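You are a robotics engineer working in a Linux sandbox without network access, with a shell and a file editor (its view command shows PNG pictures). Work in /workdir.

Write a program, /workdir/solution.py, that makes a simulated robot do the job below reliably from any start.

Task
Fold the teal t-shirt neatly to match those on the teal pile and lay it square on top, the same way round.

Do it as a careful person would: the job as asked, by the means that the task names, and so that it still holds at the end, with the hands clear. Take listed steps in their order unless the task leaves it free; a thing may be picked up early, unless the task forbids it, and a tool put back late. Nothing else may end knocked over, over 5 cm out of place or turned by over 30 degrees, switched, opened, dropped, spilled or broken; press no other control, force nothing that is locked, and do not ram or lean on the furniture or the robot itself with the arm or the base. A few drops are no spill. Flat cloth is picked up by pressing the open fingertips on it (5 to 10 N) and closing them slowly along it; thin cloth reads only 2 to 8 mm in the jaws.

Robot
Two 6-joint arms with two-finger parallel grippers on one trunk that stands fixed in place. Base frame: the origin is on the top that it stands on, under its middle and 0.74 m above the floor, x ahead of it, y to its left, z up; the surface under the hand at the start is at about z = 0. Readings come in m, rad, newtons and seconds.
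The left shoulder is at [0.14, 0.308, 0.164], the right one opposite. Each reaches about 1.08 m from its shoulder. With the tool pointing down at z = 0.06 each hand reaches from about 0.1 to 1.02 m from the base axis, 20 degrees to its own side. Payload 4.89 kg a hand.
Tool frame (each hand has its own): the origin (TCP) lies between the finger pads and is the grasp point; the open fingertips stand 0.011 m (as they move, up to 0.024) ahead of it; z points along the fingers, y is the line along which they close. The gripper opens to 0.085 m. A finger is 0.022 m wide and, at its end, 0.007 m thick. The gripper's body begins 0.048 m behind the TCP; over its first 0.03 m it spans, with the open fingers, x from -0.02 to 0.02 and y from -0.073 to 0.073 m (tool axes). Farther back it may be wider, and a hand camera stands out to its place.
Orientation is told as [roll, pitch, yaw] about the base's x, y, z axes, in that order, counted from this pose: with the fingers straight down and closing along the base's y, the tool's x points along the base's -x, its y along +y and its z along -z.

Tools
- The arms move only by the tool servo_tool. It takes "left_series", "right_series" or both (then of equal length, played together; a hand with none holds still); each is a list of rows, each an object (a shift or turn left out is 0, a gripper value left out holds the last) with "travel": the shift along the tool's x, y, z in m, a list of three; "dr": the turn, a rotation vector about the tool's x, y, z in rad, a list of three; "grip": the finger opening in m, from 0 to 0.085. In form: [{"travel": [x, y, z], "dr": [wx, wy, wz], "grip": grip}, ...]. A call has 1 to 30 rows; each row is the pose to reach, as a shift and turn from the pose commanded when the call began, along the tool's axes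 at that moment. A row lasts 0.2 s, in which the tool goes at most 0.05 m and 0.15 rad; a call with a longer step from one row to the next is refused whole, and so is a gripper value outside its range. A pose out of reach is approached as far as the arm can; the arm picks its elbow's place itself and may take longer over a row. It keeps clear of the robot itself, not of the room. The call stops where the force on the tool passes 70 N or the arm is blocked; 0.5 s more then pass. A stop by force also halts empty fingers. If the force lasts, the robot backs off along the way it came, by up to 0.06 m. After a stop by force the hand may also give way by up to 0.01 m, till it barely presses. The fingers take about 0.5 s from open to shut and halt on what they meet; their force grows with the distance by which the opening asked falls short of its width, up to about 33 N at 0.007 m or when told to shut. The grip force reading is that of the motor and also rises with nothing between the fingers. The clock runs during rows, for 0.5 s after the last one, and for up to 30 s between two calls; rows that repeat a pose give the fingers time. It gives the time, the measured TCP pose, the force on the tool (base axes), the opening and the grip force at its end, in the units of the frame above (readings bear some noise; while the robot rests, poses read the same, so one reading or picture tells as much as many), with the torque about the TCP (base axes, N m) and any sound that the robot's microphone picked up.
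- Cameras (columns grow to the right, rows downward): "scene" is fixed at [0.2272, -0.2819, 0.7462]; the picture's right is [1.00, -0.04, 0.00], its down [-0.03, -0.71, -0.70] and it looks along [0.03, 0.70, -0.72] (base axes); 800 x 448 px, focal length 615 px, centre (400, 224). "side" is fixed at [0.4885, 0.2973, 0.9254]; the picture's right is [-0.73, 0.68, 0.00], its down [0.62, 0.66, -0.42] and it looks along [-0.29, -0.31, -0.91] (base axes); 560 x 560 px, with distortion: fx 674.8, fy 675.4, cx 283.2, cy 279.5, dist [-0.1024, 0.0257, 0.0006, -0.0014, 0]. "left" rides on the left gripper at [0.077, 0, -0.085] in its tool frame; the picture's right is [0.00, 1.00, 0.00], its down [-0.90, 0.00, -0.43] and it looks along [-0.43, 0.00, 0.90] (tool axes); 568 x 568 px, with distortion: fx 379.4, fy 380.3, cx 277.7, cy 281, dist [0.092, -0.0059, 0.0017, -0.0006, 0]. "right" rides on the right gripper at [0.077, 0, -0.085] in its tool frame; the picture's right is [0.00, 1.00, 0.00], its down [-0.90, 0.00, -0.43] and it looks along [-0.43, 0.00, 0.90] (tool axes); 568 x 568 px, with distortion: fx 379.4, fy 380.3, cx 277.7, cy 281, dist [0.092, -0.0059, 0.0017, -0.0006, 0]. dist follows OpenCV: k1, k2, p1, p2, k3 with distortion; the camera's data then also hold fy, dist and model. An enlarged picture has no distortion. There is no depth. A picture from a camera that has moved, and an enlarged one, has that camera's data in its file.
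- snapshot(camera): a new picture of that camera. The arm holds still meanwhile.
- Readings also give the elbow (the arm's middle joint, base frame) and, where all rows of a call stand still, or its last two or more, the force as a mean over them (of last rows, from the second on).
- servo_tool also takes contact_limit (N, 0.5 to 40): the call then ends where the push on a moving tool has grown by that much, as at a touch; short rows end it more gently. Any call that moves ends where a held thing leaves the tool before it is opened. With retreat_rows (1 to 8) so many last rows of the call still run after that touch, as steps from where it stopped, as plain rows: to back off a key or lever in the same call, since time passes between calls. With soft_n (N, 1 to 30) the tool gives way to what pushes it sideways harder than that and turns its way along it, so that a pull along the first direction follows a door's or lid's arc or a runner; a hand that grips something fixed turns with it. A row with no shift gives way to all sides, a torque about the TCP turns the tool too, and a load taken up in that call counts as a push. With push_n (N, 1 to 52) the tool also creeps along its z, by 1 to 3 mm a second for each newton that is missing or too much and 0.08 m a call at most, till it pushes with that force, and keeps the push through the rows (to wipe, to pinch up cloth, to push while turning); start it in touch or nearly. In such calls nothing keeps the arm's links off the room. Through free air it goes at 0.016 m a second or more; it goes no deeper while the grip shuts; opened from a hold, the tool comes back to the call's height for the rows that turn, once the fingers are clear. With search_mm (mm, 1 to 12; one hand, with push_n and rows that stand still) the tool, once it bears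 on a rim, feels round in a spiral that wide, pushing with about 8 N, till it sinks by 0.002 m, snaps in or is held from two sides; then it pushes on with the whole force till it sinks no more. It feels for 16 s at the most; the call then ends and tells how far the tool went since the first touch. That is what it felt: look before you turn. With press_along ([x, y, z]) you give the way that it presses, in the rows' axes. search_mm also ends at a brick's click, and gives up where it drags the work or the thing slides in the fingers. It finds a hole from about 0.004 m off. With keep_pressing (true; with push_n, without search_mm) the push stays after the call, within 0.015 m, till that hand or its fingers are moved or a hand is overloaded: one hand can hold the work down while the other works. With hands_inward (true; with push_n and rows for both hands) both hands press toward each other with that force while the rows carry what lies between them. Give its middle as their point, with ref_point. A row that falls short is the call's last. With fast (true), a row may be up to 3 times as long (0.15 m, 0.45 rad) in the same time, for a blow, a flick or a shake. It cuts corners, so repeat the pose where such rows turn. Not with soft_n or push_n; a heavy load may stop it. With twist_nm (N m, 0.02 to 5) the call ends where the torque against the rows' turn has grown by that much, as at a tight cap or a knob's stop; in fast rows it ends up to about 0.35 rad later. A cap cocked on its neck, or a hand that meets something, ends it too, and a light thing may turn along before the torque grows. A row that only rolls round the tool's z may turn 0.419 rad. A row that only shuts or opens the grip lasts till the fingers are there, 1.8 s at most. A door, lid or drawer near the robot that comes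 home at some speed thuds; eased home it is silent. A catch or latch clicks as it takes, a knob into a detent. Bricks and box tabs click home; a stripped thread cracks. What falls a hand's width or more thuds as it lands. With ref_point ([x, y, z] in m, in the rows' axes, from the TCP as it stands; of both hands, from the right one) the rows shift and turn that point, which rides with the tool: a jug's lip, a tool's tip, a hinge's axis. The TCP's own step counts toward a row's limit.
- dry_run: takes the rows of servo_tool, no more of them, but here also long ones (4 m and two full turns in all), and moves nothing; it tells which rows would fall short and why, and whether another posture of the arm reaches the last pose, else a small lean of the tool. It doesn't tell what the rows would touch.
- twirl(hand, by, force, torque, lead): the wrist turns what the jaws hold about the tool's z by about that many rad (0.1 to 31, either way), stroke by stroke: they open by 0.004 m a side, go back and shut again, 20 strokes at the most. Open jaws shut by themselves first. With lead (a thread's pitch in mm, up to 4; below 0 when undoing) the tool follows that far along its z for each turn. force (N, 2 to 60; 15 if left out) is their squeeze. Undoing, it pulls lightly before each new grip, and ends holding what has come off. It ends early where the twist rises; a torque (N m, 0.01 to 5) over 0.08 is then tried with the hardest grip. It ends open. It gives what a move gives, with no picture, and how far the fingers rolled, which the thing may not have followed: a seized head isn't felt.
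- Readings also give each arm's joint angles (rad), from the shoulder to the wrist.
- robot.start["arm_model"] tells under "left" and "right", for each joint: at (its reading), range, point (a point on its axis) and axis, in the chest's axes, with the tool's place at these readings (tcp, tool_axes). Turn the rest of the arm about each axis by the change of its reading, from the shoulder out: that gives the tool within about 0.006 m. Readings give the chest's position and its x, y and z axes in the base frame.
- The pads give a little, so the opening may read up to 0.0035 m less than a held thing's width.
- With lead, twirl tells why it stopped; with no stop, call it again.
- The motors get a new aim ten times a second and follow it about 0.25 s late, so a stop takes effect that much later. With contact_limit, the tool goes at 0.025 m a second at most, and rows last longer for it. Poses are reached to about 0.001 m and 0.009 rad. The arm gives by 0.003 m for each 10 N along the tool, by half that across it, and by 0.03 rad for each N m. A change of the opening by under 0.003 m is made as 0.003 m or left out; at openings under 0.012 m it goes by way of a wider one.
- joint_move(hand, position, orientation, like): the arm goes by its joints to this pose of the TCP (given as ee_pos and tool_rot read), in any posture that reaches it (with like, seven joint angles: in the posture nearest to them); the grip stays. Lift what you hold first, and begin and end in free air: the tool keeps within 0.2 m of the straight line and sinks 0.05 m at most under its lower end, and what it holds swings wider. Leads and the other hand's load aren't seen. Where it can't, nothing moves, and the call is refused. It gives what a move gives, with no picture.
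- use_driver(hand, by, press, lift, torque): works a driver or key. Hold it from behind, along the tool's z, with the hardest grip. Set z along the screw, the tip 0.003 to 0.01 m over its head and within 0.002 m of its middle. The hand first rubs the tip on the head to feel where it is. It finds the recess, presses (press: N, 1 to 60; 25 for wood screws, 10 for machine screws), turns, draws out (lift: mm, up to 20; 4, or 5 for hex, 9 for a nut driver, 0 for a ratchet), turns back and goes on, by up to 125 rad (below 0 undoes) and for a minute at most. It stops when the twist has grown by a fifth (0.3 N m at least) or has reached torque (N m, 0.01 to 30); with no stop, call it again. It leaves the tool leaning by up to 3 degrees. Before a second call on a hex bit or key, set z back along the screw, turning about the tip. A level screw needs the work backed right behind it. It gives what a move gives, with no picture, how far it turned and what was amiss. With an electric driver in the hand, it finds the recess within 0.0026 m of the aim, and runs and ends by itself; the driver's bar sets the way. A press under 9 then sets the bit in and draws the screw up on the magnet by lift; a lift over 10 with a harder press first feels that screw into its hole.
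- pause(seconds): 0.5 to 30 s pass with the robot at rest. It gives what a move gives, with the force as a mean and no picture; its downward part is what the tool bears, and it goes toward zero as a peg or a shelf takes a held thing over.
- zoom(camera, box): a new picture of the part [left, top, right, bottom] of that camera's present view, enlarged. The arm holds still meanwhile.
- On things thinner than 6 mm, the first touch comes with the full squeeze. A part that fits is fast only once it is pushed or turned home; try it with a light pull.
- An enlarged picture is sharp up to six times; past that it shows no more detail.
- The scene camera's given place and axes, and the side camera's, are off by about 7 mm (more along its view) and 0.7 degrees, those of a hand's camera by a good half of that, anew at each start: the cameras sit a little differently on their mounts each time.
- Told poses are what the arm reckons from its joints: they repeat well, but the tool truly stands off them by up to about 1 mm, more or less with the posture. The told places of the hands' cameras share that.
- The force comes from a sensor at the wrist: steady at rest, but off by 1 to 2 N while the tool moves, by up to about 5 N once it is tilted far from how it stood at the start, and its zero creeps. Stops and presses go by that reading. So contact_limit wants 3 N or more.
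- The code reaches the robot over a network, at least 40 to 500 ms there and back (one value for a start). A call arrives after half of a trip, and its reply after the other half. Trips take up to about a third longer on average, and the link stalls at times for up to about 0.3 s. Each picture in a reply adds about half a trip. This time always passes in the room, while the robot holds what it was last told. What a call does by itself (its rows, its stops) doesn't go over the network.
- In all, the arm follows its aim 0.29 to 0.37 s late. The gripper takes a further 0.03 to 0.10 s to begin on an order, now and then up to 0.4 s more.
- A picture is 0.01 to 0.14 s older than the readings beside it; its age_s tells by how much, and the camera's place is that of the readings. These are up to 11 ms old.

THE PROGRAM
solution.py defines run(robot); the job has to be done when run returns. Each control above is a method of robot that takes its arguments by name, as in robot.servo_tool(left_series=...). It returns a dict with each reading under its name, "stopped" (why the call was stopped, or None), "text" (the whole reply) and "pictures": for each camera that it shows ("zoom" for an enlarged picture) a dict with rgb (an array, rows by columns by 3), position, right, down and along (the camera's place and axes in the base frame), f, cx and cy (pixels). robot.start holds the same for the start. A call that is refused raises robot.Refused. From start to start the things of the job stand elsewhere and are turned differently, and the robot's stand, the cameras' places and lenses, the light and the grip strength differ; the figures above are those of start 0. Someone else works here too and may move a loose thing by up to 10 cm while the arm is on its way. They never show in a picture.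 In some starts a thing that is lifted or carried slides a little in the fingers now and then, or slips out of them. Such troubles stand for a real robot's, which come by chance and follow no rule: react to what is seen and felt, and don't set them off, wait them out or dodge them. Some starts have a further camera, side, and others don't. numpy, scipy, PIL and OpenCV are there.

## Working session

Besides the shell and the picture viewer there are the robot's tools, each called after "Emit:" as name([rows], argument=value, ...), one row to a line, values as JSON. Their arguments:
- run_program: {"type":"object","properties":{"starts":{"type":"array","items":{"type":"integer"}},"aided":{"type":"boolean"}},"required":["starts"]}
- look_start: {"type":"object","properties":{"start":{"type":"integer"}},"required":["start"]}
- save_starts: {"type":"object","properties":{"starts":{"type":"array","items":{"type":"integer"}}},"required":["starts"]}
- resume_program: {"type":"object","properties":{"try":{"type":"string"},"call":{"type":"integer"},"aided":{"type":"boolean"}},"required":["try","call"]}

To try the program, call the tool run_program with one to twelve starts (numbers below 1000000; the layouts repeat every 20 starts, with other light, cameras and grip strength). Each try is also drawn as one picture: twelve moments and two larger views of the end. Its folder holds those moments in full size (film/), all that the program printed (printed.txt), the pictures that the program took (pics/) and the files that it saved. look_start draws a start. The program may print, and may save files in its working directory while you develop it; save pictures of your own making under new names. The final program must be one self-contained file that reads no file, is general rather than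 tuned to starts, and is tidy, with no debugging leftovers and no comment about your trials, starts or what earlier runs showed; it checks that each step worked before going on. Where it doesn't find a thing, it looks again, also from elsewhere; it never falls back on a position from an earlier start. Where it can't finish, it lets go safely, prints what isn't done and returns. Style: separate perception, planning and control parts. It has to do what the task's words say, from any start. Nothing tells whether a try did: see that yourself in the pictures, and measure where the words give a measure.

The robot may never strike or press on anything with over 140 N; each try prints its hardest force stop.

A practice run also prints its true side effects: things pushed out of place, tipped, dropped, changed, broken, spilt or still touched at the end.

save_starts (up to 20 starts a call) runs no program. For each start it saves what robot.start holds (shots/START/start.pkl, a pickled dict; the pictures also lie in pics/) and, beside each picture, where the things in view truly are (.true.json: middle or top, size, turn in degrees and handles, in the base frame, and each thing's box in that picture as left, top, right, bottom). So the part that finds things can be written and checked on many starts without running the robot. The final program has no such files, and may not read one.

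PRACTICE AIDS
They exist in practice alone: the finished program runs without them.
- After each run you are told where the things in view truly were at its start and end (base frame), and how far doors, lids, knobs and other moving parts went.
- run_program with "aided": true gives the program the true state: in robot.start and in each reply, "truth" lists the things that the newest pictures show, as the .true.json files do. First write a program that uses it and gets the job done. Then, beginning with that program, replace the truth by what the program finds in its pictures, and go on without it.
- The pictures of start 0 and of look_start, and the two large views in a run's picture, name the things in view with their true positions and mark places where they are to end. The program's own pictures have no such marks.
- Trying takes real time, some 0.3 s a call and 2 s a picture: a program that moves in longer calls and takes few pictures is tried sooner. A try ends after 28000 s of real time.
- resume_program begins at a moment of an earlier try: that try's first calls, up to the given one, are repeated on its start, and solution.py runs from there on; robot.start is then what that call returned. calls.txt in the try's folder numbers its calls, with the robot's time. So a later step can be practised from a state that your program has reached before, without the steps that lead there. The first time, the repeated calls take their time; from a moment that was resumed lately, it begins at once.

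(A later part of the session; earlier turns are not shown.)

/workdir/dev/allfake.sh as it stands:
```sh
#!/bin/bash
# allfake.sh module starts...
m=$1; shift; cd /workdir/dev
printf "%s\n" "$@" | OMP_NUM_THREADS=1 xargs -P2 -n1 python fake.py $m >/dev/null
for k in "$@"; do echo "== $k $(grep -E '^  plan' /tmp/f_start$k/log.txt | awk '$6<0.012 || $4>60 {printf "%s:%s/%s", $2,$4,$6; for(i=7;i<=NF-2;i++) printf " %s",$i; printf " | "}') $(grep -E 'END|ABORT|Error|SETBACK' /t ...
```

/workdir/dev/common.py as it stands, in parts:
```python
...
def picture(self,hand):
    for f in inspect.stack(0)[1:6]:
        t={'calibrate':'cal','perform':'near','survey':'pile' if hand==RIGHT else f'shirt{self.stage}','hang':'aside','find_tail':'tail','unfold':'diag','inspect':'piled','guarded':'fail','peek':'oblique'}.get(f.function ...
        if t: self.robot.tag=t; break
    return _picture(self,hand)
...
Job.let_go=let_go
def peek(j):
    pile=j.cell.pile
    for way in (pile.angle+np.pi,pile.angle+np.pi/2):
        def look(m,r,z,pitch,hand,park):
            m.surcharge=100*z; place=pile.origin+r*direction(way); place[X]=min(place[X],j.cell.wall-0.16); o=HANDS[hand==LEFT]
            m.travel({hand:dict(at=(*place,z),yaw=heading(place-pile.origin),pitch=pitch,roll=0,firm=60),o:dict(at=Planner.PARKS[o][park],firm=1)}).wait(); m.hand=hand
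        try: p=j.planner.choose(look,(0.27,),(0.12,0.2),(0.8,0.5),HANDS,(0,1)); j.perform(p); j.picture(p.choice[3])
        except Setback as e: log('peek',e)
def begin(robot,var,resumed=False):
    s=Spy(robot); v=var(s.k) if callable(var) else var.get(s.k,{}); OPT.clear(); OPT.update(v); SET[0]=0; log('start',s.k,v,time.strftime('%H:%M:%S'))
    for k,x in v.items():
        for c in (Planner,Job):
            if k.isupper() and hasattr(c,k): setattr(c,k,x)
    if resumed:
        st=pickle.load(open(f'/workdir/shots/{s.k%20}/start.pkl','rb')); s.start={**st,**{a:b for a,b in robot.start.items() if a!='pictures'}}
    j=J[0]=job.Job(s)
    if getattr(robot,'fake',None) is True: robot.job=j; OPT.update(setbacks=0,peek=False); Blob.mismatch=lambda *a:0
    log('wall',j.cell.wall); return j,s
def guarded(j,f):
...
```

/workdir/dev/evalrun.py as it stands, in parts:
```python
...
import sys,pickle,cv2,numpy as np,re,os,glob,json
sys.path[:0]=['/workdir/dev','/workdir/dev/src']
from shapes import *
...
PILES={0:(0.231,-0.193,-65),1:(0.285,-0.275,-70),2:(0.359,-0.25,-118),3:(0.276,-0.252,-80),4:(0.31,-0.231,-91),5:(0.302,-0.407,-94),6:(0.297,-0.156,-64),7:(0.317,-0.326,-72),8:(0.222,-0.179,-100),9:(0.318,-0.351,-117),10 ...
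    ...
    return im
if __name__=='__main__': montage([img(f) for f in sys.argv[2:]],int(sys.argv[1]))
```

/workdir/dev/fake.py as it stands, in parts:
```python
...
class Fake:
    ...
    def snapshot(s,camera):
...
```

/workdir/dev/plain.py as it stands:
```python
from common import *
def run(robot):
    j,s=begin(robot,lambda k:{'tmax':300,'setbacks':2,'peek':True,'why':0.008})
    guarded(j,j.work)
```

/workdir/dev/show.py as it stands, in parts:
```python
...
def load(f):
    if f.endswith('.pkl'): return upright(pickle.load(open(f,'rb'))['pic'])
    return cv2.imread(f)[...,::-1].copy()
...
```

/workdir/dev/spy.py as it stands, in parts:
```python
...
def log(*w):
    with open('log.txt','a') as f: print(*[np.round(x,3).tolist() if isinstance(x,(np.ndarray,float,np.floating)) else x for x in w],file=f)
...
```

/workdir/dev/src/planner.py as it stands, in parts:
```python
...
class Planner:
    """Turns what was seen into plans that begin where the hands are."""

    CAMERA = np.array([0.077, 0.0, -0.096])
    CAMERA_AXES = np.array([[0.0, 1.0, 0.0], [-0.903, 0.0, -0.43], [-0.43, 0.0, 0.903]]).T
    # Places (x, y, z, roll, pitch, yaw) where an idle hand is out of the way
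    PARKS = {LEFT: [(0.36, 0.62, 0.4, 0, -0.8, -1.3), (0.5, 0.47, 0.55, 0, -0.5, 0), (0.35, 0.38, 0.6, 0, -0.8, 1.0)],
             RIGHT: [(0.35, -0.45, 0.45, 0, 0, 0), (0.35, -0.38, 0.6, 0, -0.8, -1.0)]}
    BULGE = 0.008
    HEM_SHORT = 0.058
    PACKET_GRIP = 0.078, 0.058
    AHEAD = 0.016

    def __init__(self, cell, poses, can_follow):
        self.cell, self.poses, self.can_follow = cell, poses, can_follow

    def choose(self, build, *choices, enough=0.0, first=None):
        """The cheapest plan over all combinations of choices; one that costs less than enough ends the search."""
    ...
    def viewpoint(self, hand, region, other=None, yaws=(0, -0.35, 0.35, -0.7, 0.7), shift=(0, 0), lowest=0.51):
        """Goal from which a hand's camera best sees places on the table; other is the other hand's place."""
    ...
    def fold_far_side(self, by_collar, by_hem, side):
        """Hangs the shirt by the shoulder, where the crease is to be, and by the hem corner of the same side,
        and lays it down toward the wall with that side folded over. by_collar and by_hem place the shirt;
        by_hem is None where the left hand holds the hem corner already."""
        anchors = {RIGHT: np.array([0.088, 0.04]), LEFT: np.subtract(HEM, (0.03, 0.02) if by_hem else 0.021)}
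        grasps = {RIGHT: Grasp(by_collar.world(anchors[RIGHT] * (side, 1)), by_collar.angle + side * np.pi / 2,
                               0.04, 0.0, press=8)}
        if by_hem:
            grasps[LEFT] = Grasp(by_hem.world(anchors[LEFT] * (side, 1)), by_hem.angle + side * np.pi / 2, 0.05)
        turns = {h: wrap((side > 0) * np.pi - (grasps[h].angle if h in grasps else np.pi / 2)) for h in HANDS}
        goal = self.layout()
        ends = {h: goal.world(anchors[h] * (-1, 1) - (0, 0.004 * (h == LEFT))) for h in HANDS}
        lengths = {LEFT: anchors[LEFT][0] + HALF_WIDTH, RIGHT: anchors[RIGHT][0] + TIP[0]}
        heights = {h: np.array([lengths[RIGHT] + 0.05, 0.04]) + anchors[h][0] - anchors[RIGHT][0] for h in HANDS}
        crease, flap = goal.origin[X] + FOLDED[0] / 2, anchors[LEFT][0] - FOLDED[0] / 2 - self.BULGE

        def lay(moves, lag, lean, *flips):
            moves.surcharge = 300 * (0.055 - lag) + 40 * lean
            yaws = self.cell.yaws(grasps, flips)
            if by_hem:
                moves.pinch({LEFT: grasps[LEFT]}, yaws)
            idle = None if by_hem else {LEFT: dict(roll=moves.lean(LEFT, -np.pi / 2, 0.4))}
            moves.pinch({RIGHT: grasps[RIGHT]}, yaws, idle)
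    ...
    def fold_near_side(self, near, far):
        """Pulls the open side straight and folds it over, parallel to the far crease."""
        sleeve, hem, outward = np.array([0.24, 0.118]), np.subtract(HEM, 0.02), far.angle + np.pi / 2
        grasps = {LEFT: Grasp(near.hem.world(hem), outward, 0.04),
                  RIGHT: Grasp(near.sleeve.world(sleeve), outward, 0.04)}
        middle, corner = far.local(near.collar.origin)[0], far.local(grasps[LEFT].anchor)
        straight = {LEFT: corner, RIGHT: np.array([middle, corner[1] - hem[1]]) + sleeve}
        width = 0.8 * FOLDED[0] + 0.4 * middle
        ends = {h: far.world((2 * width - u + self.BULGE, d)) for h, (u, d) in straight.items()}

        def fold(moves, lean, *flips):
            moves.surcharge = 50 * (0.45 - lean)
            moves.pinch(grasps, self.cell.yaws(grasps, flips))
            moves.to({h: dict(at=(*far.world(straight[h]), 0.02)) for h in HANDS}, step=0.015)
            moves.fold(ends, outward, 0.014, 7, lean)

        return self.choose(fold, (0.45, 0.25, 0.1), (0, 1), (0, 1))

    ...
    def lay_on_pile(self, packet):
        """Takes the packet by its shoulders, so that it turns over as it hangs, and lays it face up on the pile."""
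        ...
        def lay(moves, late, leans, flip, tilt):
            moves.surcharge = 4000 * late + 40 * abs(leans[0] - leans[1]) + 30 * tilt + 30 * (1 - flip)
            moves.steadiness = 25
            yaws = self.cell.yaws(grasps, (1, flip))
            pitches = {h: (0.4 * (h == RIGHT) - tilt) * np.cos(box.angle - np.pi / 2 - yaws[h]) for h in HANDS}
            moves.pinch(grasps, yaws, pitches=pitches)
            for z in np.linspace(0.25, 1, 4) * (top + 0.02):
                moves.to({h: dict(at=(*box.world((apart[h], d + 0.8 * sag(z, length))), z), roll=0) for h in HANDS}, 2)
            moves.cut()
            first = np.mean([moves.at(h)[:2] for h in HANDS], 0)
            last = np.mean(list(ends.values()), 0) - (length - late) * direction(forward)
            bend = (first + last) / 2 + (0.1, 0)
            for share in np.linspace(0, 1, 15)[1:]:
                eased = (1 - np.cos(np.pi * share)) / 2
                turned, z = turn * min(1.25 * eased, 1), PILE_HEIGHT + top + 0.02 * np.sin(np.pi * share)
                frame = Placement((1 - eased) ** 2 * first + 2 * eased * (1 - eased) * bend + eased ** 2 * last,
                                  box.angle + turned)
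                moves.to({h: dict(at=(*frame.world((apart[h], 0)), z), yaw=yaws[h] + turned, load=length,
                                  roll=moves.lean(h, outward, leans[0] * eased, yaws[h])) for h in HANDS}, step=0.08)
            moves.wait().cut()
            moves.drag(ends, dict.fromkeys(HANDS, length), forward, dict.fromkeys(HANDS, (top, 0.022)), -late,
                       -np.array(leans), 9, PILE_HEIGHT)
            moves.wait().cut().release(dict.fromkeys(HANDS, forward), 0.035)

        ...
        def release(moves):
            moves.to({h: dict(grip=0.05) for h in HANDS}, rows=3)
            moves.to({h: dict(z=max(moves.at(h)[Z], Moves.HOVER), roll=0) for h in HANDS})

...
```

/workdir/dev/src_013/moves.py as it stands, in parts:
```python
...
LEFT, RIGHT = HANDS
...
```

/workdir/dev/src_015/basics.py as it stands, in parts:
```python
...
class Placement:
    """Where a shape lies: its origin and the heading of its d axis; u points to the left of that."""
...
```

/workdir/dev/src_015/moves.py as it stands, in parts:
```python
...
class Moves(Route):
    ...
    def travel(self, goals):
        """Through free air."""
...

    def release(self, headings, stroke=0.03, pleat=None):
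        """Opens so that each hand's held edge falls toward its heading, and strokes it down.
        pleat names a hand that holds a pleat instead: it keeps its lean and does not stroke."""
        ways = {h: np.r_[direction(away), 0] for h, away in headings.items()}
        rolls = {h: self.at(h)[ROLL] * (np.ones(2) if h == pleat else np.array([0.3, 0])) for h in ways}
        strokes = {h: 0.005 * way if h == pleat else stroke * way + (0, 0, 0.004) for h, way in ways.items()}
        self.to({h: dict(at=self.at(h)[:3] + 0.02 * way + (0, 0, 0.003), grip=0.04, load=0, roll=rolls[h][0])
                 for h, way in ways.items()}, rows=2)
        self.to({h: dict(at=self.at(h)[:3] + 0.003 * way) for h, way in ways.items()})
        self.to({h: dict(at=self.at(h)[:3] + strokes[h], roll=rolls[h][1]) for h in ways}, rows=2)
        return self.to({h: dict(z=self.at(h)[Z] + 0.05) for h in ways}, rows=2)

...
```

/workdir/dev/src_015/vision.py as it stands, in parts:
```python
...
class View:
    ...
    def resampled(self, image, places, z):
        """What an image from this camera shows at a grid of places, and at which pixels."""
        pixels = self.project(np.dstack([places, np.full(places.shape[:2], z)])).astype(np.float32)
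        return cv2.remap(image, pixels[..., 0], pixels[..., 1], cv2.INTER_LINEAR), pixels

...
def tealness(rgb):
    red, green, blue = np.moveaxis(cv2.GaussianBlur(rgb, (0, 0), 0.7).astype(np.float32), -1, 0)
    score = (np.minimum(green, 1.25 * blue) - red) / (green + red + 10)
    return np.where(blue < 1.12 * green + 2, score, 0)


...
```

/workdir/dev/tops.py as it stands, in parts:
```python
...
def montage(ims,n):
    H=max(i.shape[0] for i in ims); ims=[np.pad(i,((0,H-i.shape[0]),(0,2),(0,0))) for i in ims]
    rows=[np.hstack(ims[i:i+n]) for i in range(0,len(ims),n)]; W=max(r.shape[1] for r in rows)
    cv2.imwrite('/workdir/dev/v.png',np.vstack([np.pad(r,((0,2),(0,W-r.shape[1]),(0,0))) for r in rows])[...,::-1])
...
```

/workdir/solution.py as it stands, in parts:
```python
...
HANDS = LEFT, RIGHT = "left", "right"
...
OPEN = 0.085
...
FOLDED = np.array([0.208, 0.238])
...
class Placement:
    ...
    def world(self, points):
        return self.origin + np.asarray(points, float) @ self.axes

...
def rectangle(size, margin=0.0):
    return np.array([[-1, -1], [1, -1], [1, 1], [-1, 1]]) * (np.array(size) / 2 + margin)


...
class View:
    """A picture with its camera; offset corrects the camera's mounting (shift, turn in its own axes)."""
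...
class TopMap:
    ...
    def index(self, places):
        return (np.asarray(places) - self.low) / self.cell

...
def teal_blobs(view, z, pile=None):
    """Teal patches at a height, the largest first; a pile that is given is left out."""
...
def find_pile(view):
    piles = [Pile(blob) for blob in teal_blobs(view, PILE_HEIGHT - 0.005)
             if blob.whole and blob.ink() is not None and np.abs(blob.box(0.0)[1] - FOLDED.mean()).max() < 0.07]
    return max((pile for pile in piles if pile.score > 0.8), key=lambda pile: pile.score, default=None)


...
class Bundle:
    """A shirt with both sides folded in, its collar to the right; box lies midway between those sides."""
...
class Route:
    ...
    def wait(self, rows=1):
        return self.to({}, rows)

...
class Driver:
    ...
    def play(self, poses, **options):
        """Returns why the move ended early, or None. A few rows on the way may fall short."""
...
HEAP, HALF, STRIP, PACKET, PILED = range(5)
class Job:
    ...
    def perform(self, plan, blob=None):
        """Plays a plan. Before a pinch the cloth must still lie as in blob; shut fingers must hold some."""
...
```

```bash
cd /workdir; cat > dev/ed.py <<'E'
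def rep(p,a,b):
    p='/workdir/dev/'+p; s=open(p).read(); assert s.count(a)==1,(p,s.count(a),a); open(p,'w').write(s.replace(a,b))
E
cd dev; python - <<'E'
from ed import rep
rep('src/planner.py','''    BULGE = 0.008
''','''    WIDTH, BULGE = 0.202, 0.008
    DIP = -0.004
''')
rep('src/planner.py','anchors = {RIGHT: np.array([0.088, 0.04]),','anchors = {RIGHT: np.array([self.WIDTH / 2 - 0.017, 0.04]),\n                  ')
rep('src/planner.py','crease, flap = goal.origin[X] + FOLDED[0] / 2, anchors[LEFT][0] - FOLDED[0] / 2 - self.BULGE','crease, flap = goal.origin[X] + self.WIDTH / 2, anchors[LEFT][0] - self.WIDTH / 2 - self.BULGE')
rep('src/planner.py','width = 0.8 * FOLDED[0] + 0.4 * middle','width = 0.8 * self.WIDTH + 0.4 * middle')
rep('src/planner.py','release(dict.fromkeys(HANDS, forward), 0.035)','release(dict.fromkeys(HANDS, forward), 0.035, dip=self.DIP)')
rep('src/moves.py','def release(self, headings, stroke=0.03, pleat=None):','def release(self, headings, stroke=0.03, pleat=None, dip=-0.004):')
rep('src/moves.py','stroke * way + (0, 0, 0.004)','stroke * way - (0, 0, dip)')
s=open('common.py').read(); a=s.index('def peek(j)'); b=s.index('def begin(')
s=s[:a]+'''def peek(j):
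    pile=j.cell.pile; left=np.r_[Planner.PARKS[LEFT][1],OPEN]
    for shift in ((0,0.05),(0,-0.05),(0.07,0)):
        v=j.planner.viewpoint(RIGHT,pile.world(rectangle(FOLDED,0.02)),left,shift=shift,lowest=0.4)
        try: j.perform(j.planner.choose(lambda m:m.travel({RIGHT:v,LEFT:dict(at=left,firm=1)}).wait())); j.picture(RIGHT)
        except Setback as e: log('peek',e)
'''+s[b:]
open('common.py','w').write(s)
open('exp16.py','w').write('''from common import *
import common
B={'tmax':300,'setbacks':2,'peek':True,'why':0.004}
V=[{'HEM_SHORT':0.072,'PACKET_GRIP':(0.078,0.064),'DIP':-0.004},{'HEM_SHORT':0.058,'DIP':0.008},{'HEM_SHORT':0.072,'PACKET_GRIP':(0.078,0.064),'DIP':0.008}]
def run(robot):
    if os.environ.get('RES') or robot.start.get('time',0)>100: return again(robot)
    j,s=begin(robot,lambda k:{**B,**V[k//100%3]})
    guarded(j,j.work)
def again(robot):
    """the last step of 014_start311 once more, with the pile's truth after each piece"""
    j,s=begin(robot,lambda k:{**B,'WIDTH':0.208},True)
    D=lambda f:pickle.load(open('/workdir/runs/014_start311/'+f,'rb'))
    a,b=D('060_pile.pkl'),D('061_shirt3.pkl'); j.offsets=s.offsets={RIGHT:a['offset'],LEFT:b['offset']}; j.cell.wall=0.684
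    j.cell.pile=find_pile(View(a['pic'],a['offset'])); j.stage=PACKET
    blob=teal_blobs(View(b['pic'],b['offset']),0.012,j.cell.pile)[0]
    for p in j.planner.lay_on_pile(Bundle(blob)).pieces:
        j.driver.play(p.poses,**p.options)
        for h in HANDS:
            s.tag='step'; r=s.snapshot(camera=h); log('    pile',[(t['centre'],t['yaw']) for t in r['truth'] if t['name'].startswith('fold')])
''')
E
sed -i 's/from plain/from exp16/' /dev/null; printf "import sys\nsys.path.insert(0,'/workdir/dev')\nfrom exp16 import run\n" > ../solution.py; grep -n "anchors = " -A2 src/planner.py | head -5; ./allfake.sh exp16 2 11; grep -h "wall" ../runs/014_start311/log.txt | head -3
```

```text
170:        anchors = {RIGHT: np.array([self.WIDTH / 2 - 0.017, 0.04]),
171-                   LEFT: np.subtract(HEM, (0.03, 0.02) if by_hem else 0.021)}
172-        grasps = {RIGHT: Grasp(by_collar.world(anchors[RIGHT] * (side, 1)), by_collar.angle + side * np.pi / 2,
--
227:        box, anchors = strip.box, [corner - (np.sign(corner[0]) * 0.03, 0.02) for corner in strip.hem_corners()]
== 2  END stage 4 t 113.4 setbacks 0 
== 11 lay_on_pile:78/0.006 (0,(0.4,0.45),1,0.4) l-0.5..-0.5 r-0.1..-0.1 |  END stage 4 t 113.8 setbacks 0 
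wall 0.688
  # offsets [-4.71, 1.583, 4.665, 2.422, -2.535, -0.232] [-1.616, -6.255, 1.779, -0.945, -0.227, 1.166] wall 0.682
      why right 42-42/45 [0.42, -0.12, 0.05, 0.0, -0.4, 0.03, 0.04] room 0.003 slack 0.46 wall 0.238 pile 0.003(9) between 0.024 (10,10)sed: couldn't edit /dev/null: not a regular file
```

Emit:
run_program(starts=[602,611,605,615,707,713,710,704,500,509,503,519], aided=true)

```text
start 602: the program ran to its end; ended at 152 s after 76 calls; force stops 0; side effects: none; picture: runs/016_start602/film.png
truly, at the start (base frame, m): teal t-shirt middle [0.361, 0.224, 0.026], its own corners (two of the hem, then the upper outer ends) [[0.306, 0.203, 0.006], [0.334, 0.249, 0.002], [0.37, 0.19, 0.001], [0.365, 0.37, 0.007]], the middle of its top edge [0.403, 0.261, 0.002], 20% lying open; folded teal t-shirt middle [0.359, -0.25, 0.031], turned -118.0 degrees; folded teal t-shirt middle [0.364, -0.257, 0.01], turned -121.0 degrees
truly, at the end (base frame, m): teal t-shirt middle [0.348, -0.246, 0.058], its own corners (two of the hem, then the upper outer ends) [[0.481, -0.245, 0.051], [0.414, -0.319, 0.054], [0.379, -0.222, 0.063], [0.336, -0.298, 0.049]], the middle of its top edge [0.456, -0.276, 0.056], 25% lying open; folded teal t-shirt middle [0.359, -0.25, 0.031], turned -118.0 degrees; folded teal t-shirt middle [0.364, -0.257, 0.01], turned -121.0 degrees
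The shirt lies folded on the pile.

start 611: the program ran to its end; ended at 178 s after 79 calls; force stops 0; side effects: none; picture: runs/016_start611/film.png
truly, at the start (base frame, m): teal t-shirt middle [0.302, 0.189, 0.026], its own corners (two of the hem, then the upper outer ends) [[0.26, 0.145, 0.006], [0.266, 0.199, 0.002], [0.324, 0.162, 0.001], [0.241, 0.322, 0.007]], the middle of its top edge [0.323, 0.24, 0.002], 21% lying open
truly, at the end (base frame, m): teal t-shirt middle [0.291, -0.234, 0.057], its own corners (two of the hem, then the upper outer ends) [[0.398, -0.191, 0.055], [0.348, -0.285, 0.045], [0.322, -0.196, 0.067], [0.312, -0.283, 0.05]], the middle of its top edge [0.41, -0.256, 0.05], 26% lying open; folded teal t-shirt middle [0.292, -0.238, 0.031], turned -99.0 degrees; folded teal t-shirt middle [0.3, -0.254, 0.01], turned -102.0 degrees
The shirt lies folded on the pile.

start 605: the program ran to its end; ended at 147 s after 79 calls; force stops 0; side effects: none; picture: runs/016_start605/film.png
truly, at the start (base frame, m): teal t-shirt middle [0.272, 0.06, 0.026], its own corners (two of the hem, then the upper outer ends) [[0.214, 0.048, 0.006], [0.248, 0.089, 0.002], [0.276, 0.026, 0.001], [0.298, 0.204, 0.007]], the middle of its top edge [0.319, 0.091, 0.002], 20% lying open
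truly, at the end (base frame, m): teal t-shirt middle [0.301, -0.414, 0.056], its own corners (two of the hem, then the upper outer ends) [[0.406, -0.385, 0.061], [0.384, -0.434, 0.052], [0.284, -0.375, 0.065], [0.34, -0.469, 0.052]], the middle of its top edge [0.37, -0.419, 0.073], 25% lying open; folded teal t-shirt middle [0.302, -0.407, 0.031], turned -94.0 degrees; folded teal t-shirt middle [0.311, -0.42, 0.01], turned -97.0 degrees
The shirt lies folded on the pile.

start 615: the program ran to its end; ended at 149 s after 87 calls; force stops 0; side effects: none; picture: runs/016_start615/film.png
truly, at the start (base frame, m): teal t-shirt middle [0.361, 0.245, 0.026], its own corners (two of the hem, then the upper outer ends) [[0.312, 0.211, 0.006], [0.328, 0.263, 0.002], [0.378, 0.214, 0.001], [0.33, 0.388, 0.007]], the middle of its top edge [0.393, 0.291, 0.002], 20% lying open
truly, at the end (base frame, m): teal t-shirt middle [0.183, -0.206, 0.057], its own corners (two of the hem, then the upper outer ends) [[0.252, -0.119, 0.051], [0.276, -0.216, 0.05], [0.163, -0.164, 0.055], [0.232, -0.231, 0.047]], the middle of its top edge [0.293, -0.163, 0.044], 26% lying open; folded teal t-shirt middle [0.185, -0.202, 0.031], turned -68.0 degrees; folded teal t-shirt middle [0.198, -0.202, 0.01], turned -71.0 degrees
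The shirt lies folded on the pile.

start 707: the program ran to its end; ended at 165 s after 77 calls; force stops 0; side effects: none; picture: runs/016_start707/film.png
truly, at the start (base frame, m): teal t-shirt middle [0.272, 0.033, 0.026], its own corners (two of the hem, then the upper outer ends) [[0.213, 0.025, 0.006], [0.25, 0.063, 0.002], [0.273, -0.002, 0.001], [0.307, 0.175, 0.007]], the middle of its top edge [0.32, 0.06, 0.002], 21% lying open
truly, at the end (base frame, m): teal t-shirt middle [0.315, -0.332, 0.055], its own corners (two of the hem, then the upper outer ends) [[0.395, -0.256, 0.05], [0.425, -0.331, 0.053], [0.293, -0.296, 0.061], [0.361, -0.354, 0.046]], the middle of its top edge [0.42, -0.297, 0.058], 26% lying open; folded teal t-shirt middle [0.317, -0.326, 0.031], turned -72.0 degrees; folded teal t-shirt middle [0.33, -0.323, 0.01], turned -75.0 degrees
The shirt lies folded on the pile.

start 713: the program ran to its end; ended at 152 s after 84 calls; force stops 0; side effects: none; picture: runs/016_start713/film.png
truly, at the start (base frame, m): teal t-shirt middle [0.238, 0.17, 0.026], its own corners (two of the hem, then the upper outer ends) [[0.186, 0.141, 0.006], [0.208, 0.19, 0.002], [0.252, 0.137, 0.001], [0.223, 0.315, 0.007]], the middle of its top edge [0.275, 0.212, 0.002], 20% lying open
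truly, at the end (base frame, m): teal t-shirt middle [0.279, -0.238, 0.054], its own corners (two of the hem, then the upper outer ends) [[0.356, -0.145, 0.058], [0.39, -0.238, 0.057], [0.26, -0.205, 0.051], [0.325, -0.279, 0.055]], the middle of its top edge [0.384, -0.188, 0.06], 27% lying open; folded teal t-shirt middle [0.281, -0.236, 0.031], turned -66.0 degrees; folded teal t-shirt middle [0.294, -0.238, 0.01], turned -69.0 degrees
The shirt lies folded on the pile.

start 710: the program ran to its end; ended at 164 s after 86 calls; force stops 0; side effects: none; picture: runs/016_start710/film.png
truly, at the start (base frame, m): teal t-shirt middle [0.27, 0.218, 0.026], its own corners (two of the hem, then the upper outer ends) [[0.218, 0.188, 0.006], [0.238, 0.238, 0.002], [0.284, 0.186, 0.001], [0.249, 0.362, 0.007]], the middle of its top edge [0.304, 0.261, 0.002], 20% lying open; folded teal t-shirt middle [0.216, -0.146, 0.031], turned -84.0 degrees; folded teal t-shirt middle [0.23, -0.149, 0.01], turned -87.0 degrees
truly, at the end (base frame, m): teal t-shirt middle [0.214, -0.147, 0.055], its own corners (two of the hem, then the upper outer ends) [[0.308, -0.095, 0.062], [0.309, -0.165, 0.055], [0.194, -0.114, 0.059], [0.241, -0.204, 0.051]], the middle of its top edge [0.315, -0.127, 0.062], 27% lying open; folded teal t-shirt middle [0.216, -0.146, 0.031], turned -84.0 degrees; folded teal t-shirt middle [0.23, -0.149, 0.01], turned -87.0 degrees
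The shirt lies folded on the pile.

start 704: the program ran to its end; ended at 145 s after 79 calls; force stops 0; side effects: none; picture: runs/016_start704/film.png
truly, at the start (base frame, m): teal t-shirt middle [0.344, 0.246, 0.026], its own corners (two of the hem, then the upper outer ends) [[0.284, 0.247, 0.006], [0.328, 0.279, 0.002], [0.34, 0.211, 0.001], [0.402, 0.38, 0.007]], the middle of its top edge [0.396, 0.265, 0.002], 20% lying open; folded teal t-shirt middle [0.31, -0.231, 0.031], turned -91.0 degrees; folded teal t-shirt middle [0.32, -0.241, 0.01], turned -94.0 degrees
truly, at the end (base frame, m): teal t-shirt middle [0.306, -0.236, 0.053], its own corners (two of the hem, then the upper outer ends) [[0.409, -0.184, 0.051], [0.418, -0.277, 0.049], [0.301, -0.188, 0.055], [0.341, -0.27, 0.052]], the middle of its top edge [0.419, -0.246, 0.048], 27% lying open; folded teal t-shirt middle [0.31, -0.231, 0.031], turned -91.0 degrees; folded teal t-shirt middle [0.32, -0.241, 0.01], turned -94.0 degrees
The shirt lies folded on the pile.

start 500: the program ran to its end; ended at 152 s after 84 calls; force stops 0; side effects: none; picture: runs/016_start500/film.png
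truly, at the start (base frame, m): teal t-shirt middle [0.268, 0.213, 0.026], its own corners (two of the hem, then the upper outer ends) [[0.223, 0.173, 0.006], [0.233, 0.226, 0.002], [0.288, 0.184, 0.001], [0.22, 0.351, 0.007]], the middle of its top edge [0.294, 0.262, 0.002], 20% lying open; folded teal t-shirt middle [0.231, -0.193, 0.031], turned -65.0 degrees; folded teal t-shirt middle [0.244, -0.195, 0.01], turned -68.0 degrees
truly, at the end (base frame, m): teal t-shirt middle [0.221, -0.197, 0.056], its own corners (two of the hem, then the upper outer ends) [[0.292, -0.082, 0.051], [0.316, -0.215, 0.052], [0.22, -0.191, 0.055], [0.254, -0.238, 0.049]], the middle of its top edge [0.325, -0.13, 0.045], 27% lying open; folded teal t-shirt middle [0.231, -0.193, 0.031], turned -65.0 degrees; folded teal t-shirt middle [0.244, -0.195, 0.01], turned -68.0 degrees
The shirt lies folded on the pile.

start 509: the program ran to its end; ended at 151 s after 77 calls; force stops 0; side effects: none; picture: runs/016_start509/film.png
truly, at the start (base frame, m): teal t-shirt middle [0.271, 0.184, 0.026], its own corners (two of the hem, then the upper outer ends) [[0.213, 0.169, 0.006], [0.245, 0.212, 0.002], [0.276, 0.15, 0.001], [0.289, 0.329, 0.007]], the middle of its top edge [0.315, 0.217, 0.002], 20% lying open
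truly, at the end (base frame, m): teal t-shirt middle [0.308, -0.359, 0.058], its own corners (two of the hem, then the upper outer ends) [[0.428, -0.343, 0.052], [0.376, -0.432, 0.055], [0.321, -0.331, 0.061], [0.318, -0.403, 0.049]], the middle of its top edge [0.412, -0.393, 0.05], 26% lying open; folded teal t-shirt middle [0.318, -0.351, 0.031], turned -117.0 degrees; folded teal t-shirt middle [0.323, -0.358, 0.01], turned -120.0 degrees
The shirt lies folded on the pile.

start 503: the program ran to its end; ended at 156 s after 79 calls; force stops 0; side effects: none; picture: runs/016_start503/film.png
truly, at the start (base frame, m): teal t-shirt middle [0.242, 0.289, 0.026], its own corners (two of the hem, then the upper outer ends) [[0.183, 0.288, 0.006], [0.225, 0.322, 0.002], [0.239, 0.254, 0.001], [0.295, 0.425, 0.007]], the middle of its top edge [0.294, 0.31, 0.002], 21% lying open; folded teal t-shirt middle [0.276, -0.252, 0.031], turned -80.0 degrees
truly, at the end (base frame, m): teal t-shirt middle [0.271, -0.254, 0.055], its own corners (two of the hem, then the upper outer ends) [[0.367, -0.195, 0.057], [0.39, -0.276, 0.052], [0.27, -0.204, 0.062], [0.318, -0.291, 0.05]], the middle of its top edge [0.383, -0.231, 0.06], 25% lying open; folded teal t-shirt middle [0.276, -0.251, 0.031], turned -80.0 degrees; folded teal t-shirt middle [0.29, -0.25, 0.01], turned -82.0 degrees
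The shirt lies folded on the pile.

start 519: the program ran to its end; ended at 152 s after 79 calls; force stops 0; side effects: none; picture: runs/016_start519/film.png
truly, at the start (base frame, m): teal t-shirt middle [0.365, 0.271, 0.026], its own corners (two of the hem, then the upper outer ends) [[0.306, 0.27, 0.006], [0.348, 0.304, 0.002], [0.362, 0.236, 0.001], [0.418, 0.407, 0.007]], the middle of its top edge [0.417, 0.291, 0.002], 20% lying open; folded teal t-shirt middle [0.267, -0.168, 0.031], turned -83.0 degrees; folded teal t-shirt middle [0.281, -0.17, 0.01], turned -86.0 degrees
truly, at the end (base frame, m): teal t-shirt middle [0.255, -0.169, 0.055], its own corners (two of the hem, then the upper outer ends) [[0.341, -0.113, 0.05], [0.363, -0.211, 0.052], [0.253, -0.12, 0.064], [0.298, -0.2, 0.051]], the middle of its top edge [0.374, -0.174, 0.049], 27% lying open; folded teal t-shirt middle [0.267, -0.168, 0.031], turned -83.0 degrees; folded teal t-shirt middle [0.281, -0.17, 0.01], turned -86.0 degrees
The shirt lies folded on the pile.
```

Emit:
resume_program(try="014_start311", call=59, aided=true)

```text
start 311: the program ran to its end; ended at 166 s after 24 calls; force stops 0; side effects: none; picture: runs/017_start311/film.png
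truly, at the start (base frame, m): teal t-shirt middle [0.302, 0.189, 0.026], its own corners (two of the hem, then the upper outer ends) [[0.26, 0.145, 0.006], [0.266, 0.199, 0.002], [0.324, 0.162, 0.001], [0.241, 0.322, 0.007]], the middle of its top edge [0.323, 0.24, 0.002], 21% lying open; folded teal t-shirt middle [0.292, -0.238, 0.031], turned -99.0 degrees; folded teal t-shirt middle [0.3, -0.254, 0.01], turned -102.0 degrees
truly, at the end (base frame, m): teal t-shirt middle [0.284, -0.239, 0.056], its own corners (two of the hem, then the upper outer ends) [[0.398, -0.191, 0.057], [0.375, -0.294, 0.054], [0.292, -0.208, 0.062], [0.306, -0.28, 0.046]], the middle of its top edge [0.392, -0.257, 0.053], 26% lying open; folded teal t-shirt middle [0.292, -0.238, 0.031], turned -100.0 degrees; folded teal t-shirt middle [0.3, -0.254, 0.01], turned -102.0 degrees
```

```bash
cd /workdir; grep -v snaps runs/017_start311/log.txt | cut -c1-170 | tail -24; grep -E 'SETBACK|peek the' runs/016*/log.txt; python dev/strips.py runs/016_*; python dev/evalrun.py 6 runs/016_start{6,7,5}*
```

```text
[2 dry_r] 2s every row is in reach
[3 dry_r] 1s every row is in reach
  plan lay_on_pile cost 74 margin 0.008 (0,(0.4,0.45),1,0.4) l-0.4..-0.4 r0.0..0.0 cpu 8.5
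[4 servo] 4s n6 sim 11.2 t=142.5 l [0.42,-0.087,0.13] [0.1,-0.4,-0.0] F[1.1,0.9,0.5] o0.0756 r [0.583,-0.093,0.127] [0.1,0.0,-0.0] F[0.0,-0.1,0.1] o0.0756
    pile [([0.292, -0.238, 0.031], -99.0), ([0.3, -0.254, 0.01], -102.0)]
    pile [([0.292, -0.238, 0.031], -99.0), ([0.3, -0.254, 0.01], -102.0)]
[7 servo] 13s n4 sim 2.6 t=145.1 l [0.421,-0.087,0.024] [0.1,-0.4,-0.0] F[1.3,0.5,1.4] o0.0756 r [0.583,-0.094,0.021] [0.1,0.0,-0.0] F[0.2,0.1,1.6] o0.0756
    pile [([0.292, -0.238, 0.031], -99.0), ([0.3, -0.254, 0.01], -102.0)]
    pile [([0.292, -0.238, 0.031], -99.0), ([0.3, -0.254, 0.01], -102.0)]
[10 servo] 66s n11 sim 4.5 t=149.6 l [0.419,-0.056,0.031] [0.3,-0.4,-0.0] F[0.9,-2.0,8.6] o0.0079 r [0.585,-0.062,0.03] [0.3,-0.0,-0.0] F[0.1,-2.9,7.4] o0.0079
    pile [([0.292, -0.238, 0.031], -100.0), ([0.3, -0.254, 0.01], -102.0)]
    pile [([0.292, -0.238, 0.031], -100.0), ([0.3, -0.254, 0.01], -102.0)]
[13 servo] 51s n10 sim 3.7 t=153.3 l [0.421,0.1,0.237] [-0.0,-0.4,-0.0] F[1.5,0.7,0.0] o0.0073 r [0.59,0.092,0.236] [0.0,0.0,-0.0] F[-0.3,-0.2,-0.1] o0.0076
    pile [([0.292, -0.238, 0.031], -100.0), ([0.3, -0.254, 0.01], -102.0)]
    pile [([0.292, -0.238, 0.031], -100.0), ([0.3, -0.254, 0.01], -102.0)]
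[16 servo] 60s n15 sim 4.8 t=158.1 l [0.204,-0.13,0.256] [-0.4,-0.4,-1.8] F[-0.1,-0.1,0.0] o0.0069 r [0.174,-0.298,0.257] [-0.4,0.0,-1.8] F[0.8,0.8,0.0] o0.0076
    pile [([0.292, -0.238, 0.031], -100.0), ([0.3, -0.254, 0.01], -102.0)]
    pile [([0.292, -0.238, 0.031], -100.0), ([0.3, -0.254, 0.01], -102.0)]
[19 servo] 62s n10 sim 3.7 t=161.8 l [0.377,-0.164,0.082] [-0.4,-0.4,-1.8] F[-0.6,-0.3,1.7] o0.0069 r [0.346,-0.331,0.082] [-0.5,0.0,-1.8] F[0.0,0.7,1.1] o0.0076
    pile [([0.292, -0.238, 0.031], -100.0), ([0.3, -0.254, 0.01], -102.0)]
    pile [([0.292, -0.238, 0.031], -100.0), ([0.3, -0.254, 0.01], -102.0)]
[22 servo] 46s n7 sim 3.1 t=164.9 l [0.424,-0.173,0.14] [0.0,-0.4,-1.8] F[0.7,0.5,-0.3] o0.0399 r [0.392,-0.34,0.139] [-0.0,0.0,-1.8] F[0.0,0.4,-0.3] o0.0399
    pile [([0.292, -0.238, 0.031], -100.0), ([0.3, -0.254, 0.01], -102.0)]
    pile [([0.292, -0.238, 0.031], -100.0), ([0.3, -0.254, 0.01], -102.0)]
016_start500 crease to collar,neck,hem-mid [109 111  86] strip w [207 207 195] neck 30 packet w [205 222 221] neck 20 hem-neck [34 55] len 260
016_start503 crease to collar,neck,hem-mid [ 91  95 102] strip w [206 199 193] neck -5 packet w [207 205 209] neck -5 hem-neck [28 27] len 256
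016_start509 crease to collar,neck,hem-mid [103 103 104] strip w [211 209 202] neck 3 packet w [208 217 220] neck 4 hem-neck [36 40] len 260
016_start519 crease to collar,neck,hem-mid [ 92  94 117] strip w [206 203 203] neck -8 packet w [203 215 220] neck -8 hem-neck [52 31] len 263
016_start602 crease to collar,neck,hem-mid [109 109  78] strip w [206 208 179] neck 17 packet w [204 211 214] neck 8 hem-neck [39 44] len 255
016_start605 crease to collar,neck,hem-mid [ 95  96 109] strip w [198 201 185] neck 0 packet w [200 205 209] neck -2 hem-neck [30 42] len 252
016_start611 crease to collar,neck,hem-mid [100 102  94] strip w [199 205 197] neck 5 packet w [199 205 215] neck -3 hem-neck [47 75] len 268
016_start615 crease to collar,neck,hem-mid [ 97  99 110] strip w [201 209 199] neck -3 packet w [202 215 221] neck -4 hem-neck [45 51] len 260
016_start704 crease to collar,neck,hem-mid [ 92  92 122] strip w [209 201 199] neck -8 packet w [205 217 217] neck -8 hem-neck [34 17] len 254
016_start707 crease to collar,neck,hem-mid [ 92  93 109] strip w [209 203 197] neck -9 packet w [205 207 212] neck -7 hem-neck [32 26] len 255
016_start710 crease to collar,neck,hem-mid [ 95  98 109] strip w [201 201 190] neck 9 packet w [205 211 211] neck 7 hem-neck [17 27] len 250
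016_start713 crease to collar,neck,hem-mid [103 103  97] strip w [204 206 202] neck 7 packet w [204 211 219] neck 0 hem-neck [31 34] len 255
[ 98. 100. 103. 205. 204. 195.   3. 204. 212. 216.   0.  35.  39. 257.] [ 6.  6. 12.  4.  3.  7. 11.  2.  5.  4.  8.  9. 15.  5.]
016_start602 size [216 225] out L,collar,R,fold [ -7 -11   8  -8] turn 1 fill 0.84 | true [ -8 -27   2 -26] neck [-23 -98] hem [-8 17] z 0.089
016_start605 size [211 229] out L,collar,R,fold [ -9  -4   5 -11] turn 4 fill 0.94 | true [-17  -2   3 -24] neck [  7 -69] hem [-34 -15] z 0.088
016_start611 size [213 233] out L,collar,R,fold [ -2  -1   0 -11] turn -2 fill 0.92 | true [  1 -18  -6 -19] neck [  -1 -119] hem [22 57] z 0.093
016_start615 size [220 233] out L,collar,R,fold [ -6   1  11 -12] turn -1 fill 0.89 | true [ -3 -12   2 -29] neck [   4 -115] hem [22 36] z 0.091
016_start704 size [214 231] out L,collar,R,fold [ -9   0   8 -12] turn 1 fill 0.91 | true [ -8   7   0 -16] neck [  13 -109] hem [11  0] z 0.078
016_start707 size [209 229] out L,collar,R,fold [ -9  -1   3 -13] turn -2 fill 0.86 | true [-10 -10  -5 -12] neck [   4 -107] hem [11  6] z 0.081
016_start710 size [218 233] out L,collar,R,fold [  0   1   3 -11] turn 2 fill 0.89 | true [-11   2   2 -24] neck [  -9 -100] hem [ 4 10] z 0.086
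016_start713 size [213 236] out L,collar,R,fold [ -1   5  -2 -13] turn -2 fill 0.91 | true [  2 -11  -3 -12] neck [  -2 -114] hem [ 8 15] z 0.083
016_start500 size [225 240] out L,collar,R,fold [  2   7   8 -10] turn -5 fill 0.90 | true [  0  -4  -6 -20] neck [ -17 -112] hem [10 44] z 0.089
016_start503 size [205 227] out L,collar,R,fold [-10 -10   0  -7] turn 1 fill 0.94 | true [ -9  -6  -2 -16] neck [  -2 -109] hem [10  1] z 0.093
016_start509 size [224 223] out L,collar,R,fold [-10 -10  18 -11] turn 3 fill 0.93 | true [ -8 -16  18 -16] neck [  -5 -103] hem [ 8 14] z 0.084
016_start519 size [213 241] out L,collar,R,fold [-3 -4  1  2] turn -7 fill 0.90 | true [  0 -13  -3   2] neck [  19 -105] hem [25 15] z 0.087
```

View /workdir/dev/v.png

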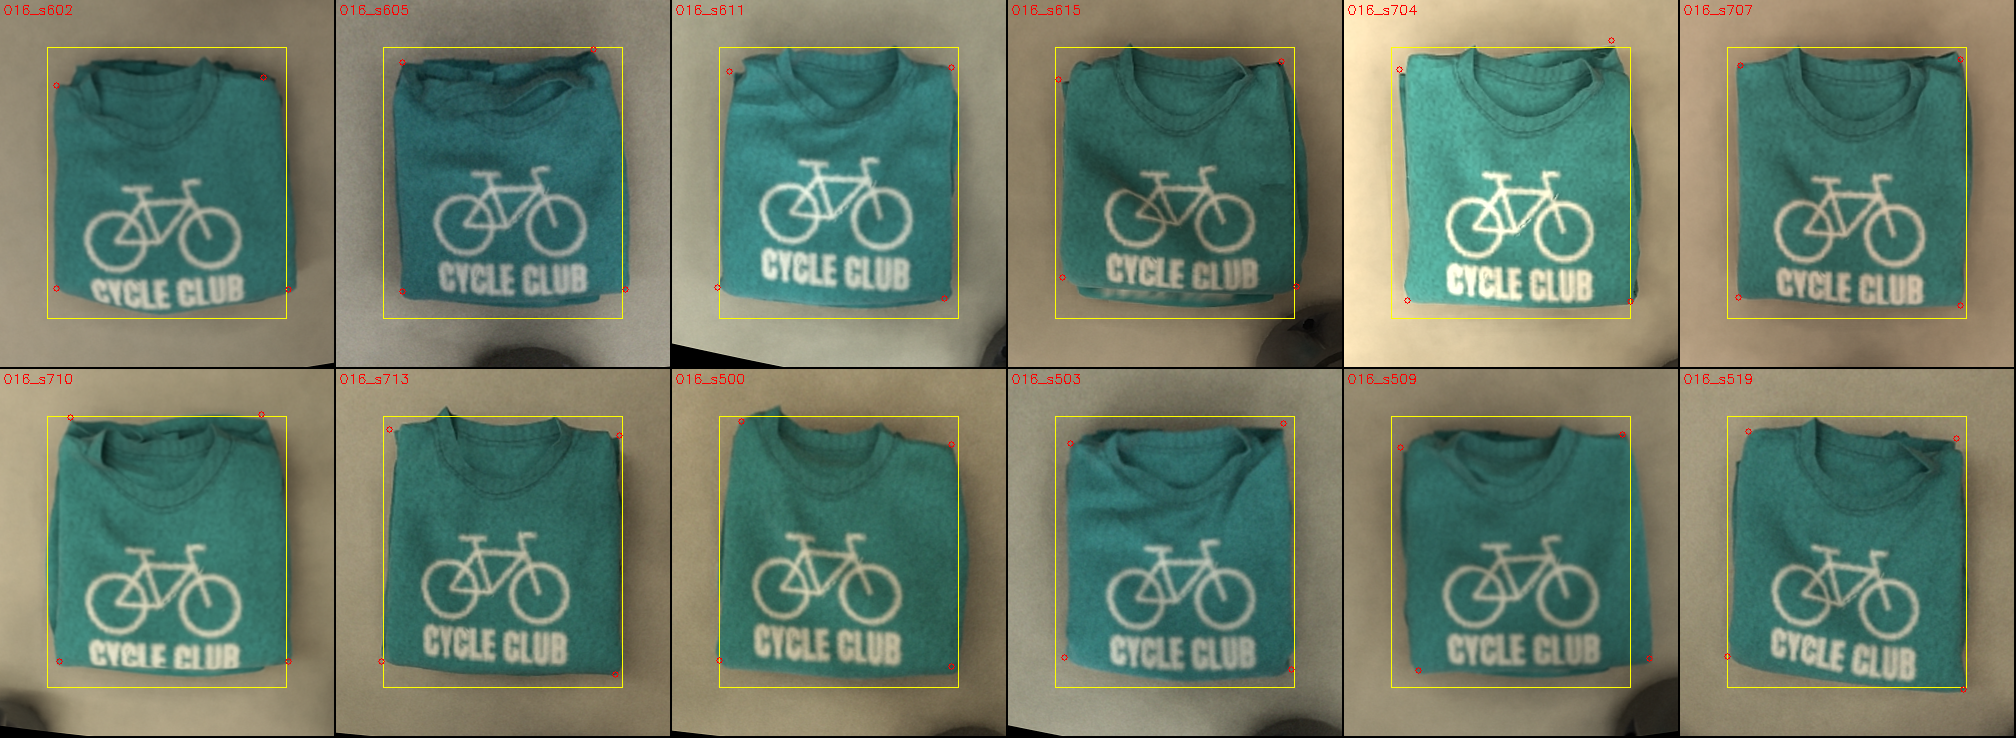

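```bash
cd /workdir; cat > dev/stereo.py <<'E'
"""stereo.py N rundirs: height of the laid shirt over the pile's top"""
import sys,pickle,glob; sys.path[:0]=['/workdir/dev','/workdir/dev/src']
from evalrun import *
def hmap(r,c=0.001):
    k=int(r.split('start')[1]); x,y,a=PILES[k%20]; P=Placement((x,y),np.radians(a-90))
    D=[pickle.load(open(f,'rb')) for f in sorted(glob.glob(r+'/*oblique.pkl'))]; V=[View(d['pic'],d['offset']) for d in D]
    u,dd=np.meshgrid(np.arange(-.14,.14,c),np.arange(-.15,.15,c)); W=P.world(np.stack([u,dd],-1)); zs=np.arange(0.03,0.11,0.001); S=[]
    G=[np.log(v.rgb[...,1:].mean(-1).astype(np.float32)+5) for v in V]; G=[np.clip(cv2.GaussianBlur(g,(0,0),0.7)-cv2.GaussianBlur(g,(0,0),3),-.03,.03) for g in G]
    B=lambda x:cv2.GaussianBlur(x,(0,0),5)
    for z in zs:
        I=[v.resampled(g,W,z)[0] for v,g in zip(V,G)]; N=[np.sqrt(B(i*i))+1e-5 for i in I]
        S.append(np.mean([B(I[a]*I[b])/N[a]/N[b] for a,b in itertools.combinations(range(len(I)),2)],0))
    S=np.array(S); H=zs[S.argmax(0)]-0.041; ok=(S.max(0)>0.3)&(tealness(V[0].resampled(V[0].rgb,W,0.06)[0])>-1)
    im=cv2.applyColorMap(np.uint8(np.clip(H/0.05,0,1)*255),cv2.COLORMAP_TURBO)[...,::-1].copy(); im[~ok]=0
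    m=ok&(abs(u)<0.085)&(abs(dd)<0.09); print(r,len(V),'h pct 5,50,95',np.round(1000*np.percentile(H[m],[5,50,95])),'sd %.1f'%(1000*H[m].std()),'ok %.2f'%(m.sum()/170/180))
    I=lambda p:(int((p[0]+.14)/c),int((p[1]+.15)/c)); cv2.rectangle(im,I((-.1075,-.122)),I((.1075,.122)),(255,255,255),1); cv2.putText(im,r[5:],(3,14),0,0.45,(255,255,255),1)
    return im
if __name__=='__main__': montage([hmap(f) for f in sys.argv[2:]],int(sys.argv[1]))
E
python dev/stereo.py 6 runs/016_start{6,7,5}*
```

```text
runs/016_start602 3 h pct 5,50,95 [17. 28. 40.] sd 7.5 ok 1.00
runs/016_start605 3 h pct 5,50,95 [20. 30. 39.] sd 6.0 ok 0.98
runs/016_start611 3 h pct 5,50,95 [19. 30. 41.] sd 6.4 ok 1.00
runs/016_start615 3 h pct 5,50,95 [15. 25. 49.] sd 12.2 ok 1.00
runs/016_start704 3 h pct 5,50,95 [17. 23. 36.] sd 6.1 ok 1.00
runs/016_start707 3 h pct 5,50,95 [17. 24. 38.] sd 7.4 ok 1.00
runs/016_start710 3 h pct 5,50,95 [16. 27. 39.] sd 7.6 ok 1.00
runs/016_start713 3 h pct 5,50,95 [16. 24. 35.] sd 5.6 ok 1.00
runs/016_start500 3 h pct 5,50,95 [17. 26. 43.] sd 7.9 ok 1.00
runs/016_start503 3 h pct 5,50,95 [17. 25. 38.] sd 6.5 ok 1.00
runs/016_start509 3 h pct 5,50,95 [16. 29. 41.] sd 8.3 ok 1.00
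runs/016_start519 3 h pct 5,50,95 [15. 22. 44.] sd 9.4 ok 1.00
```

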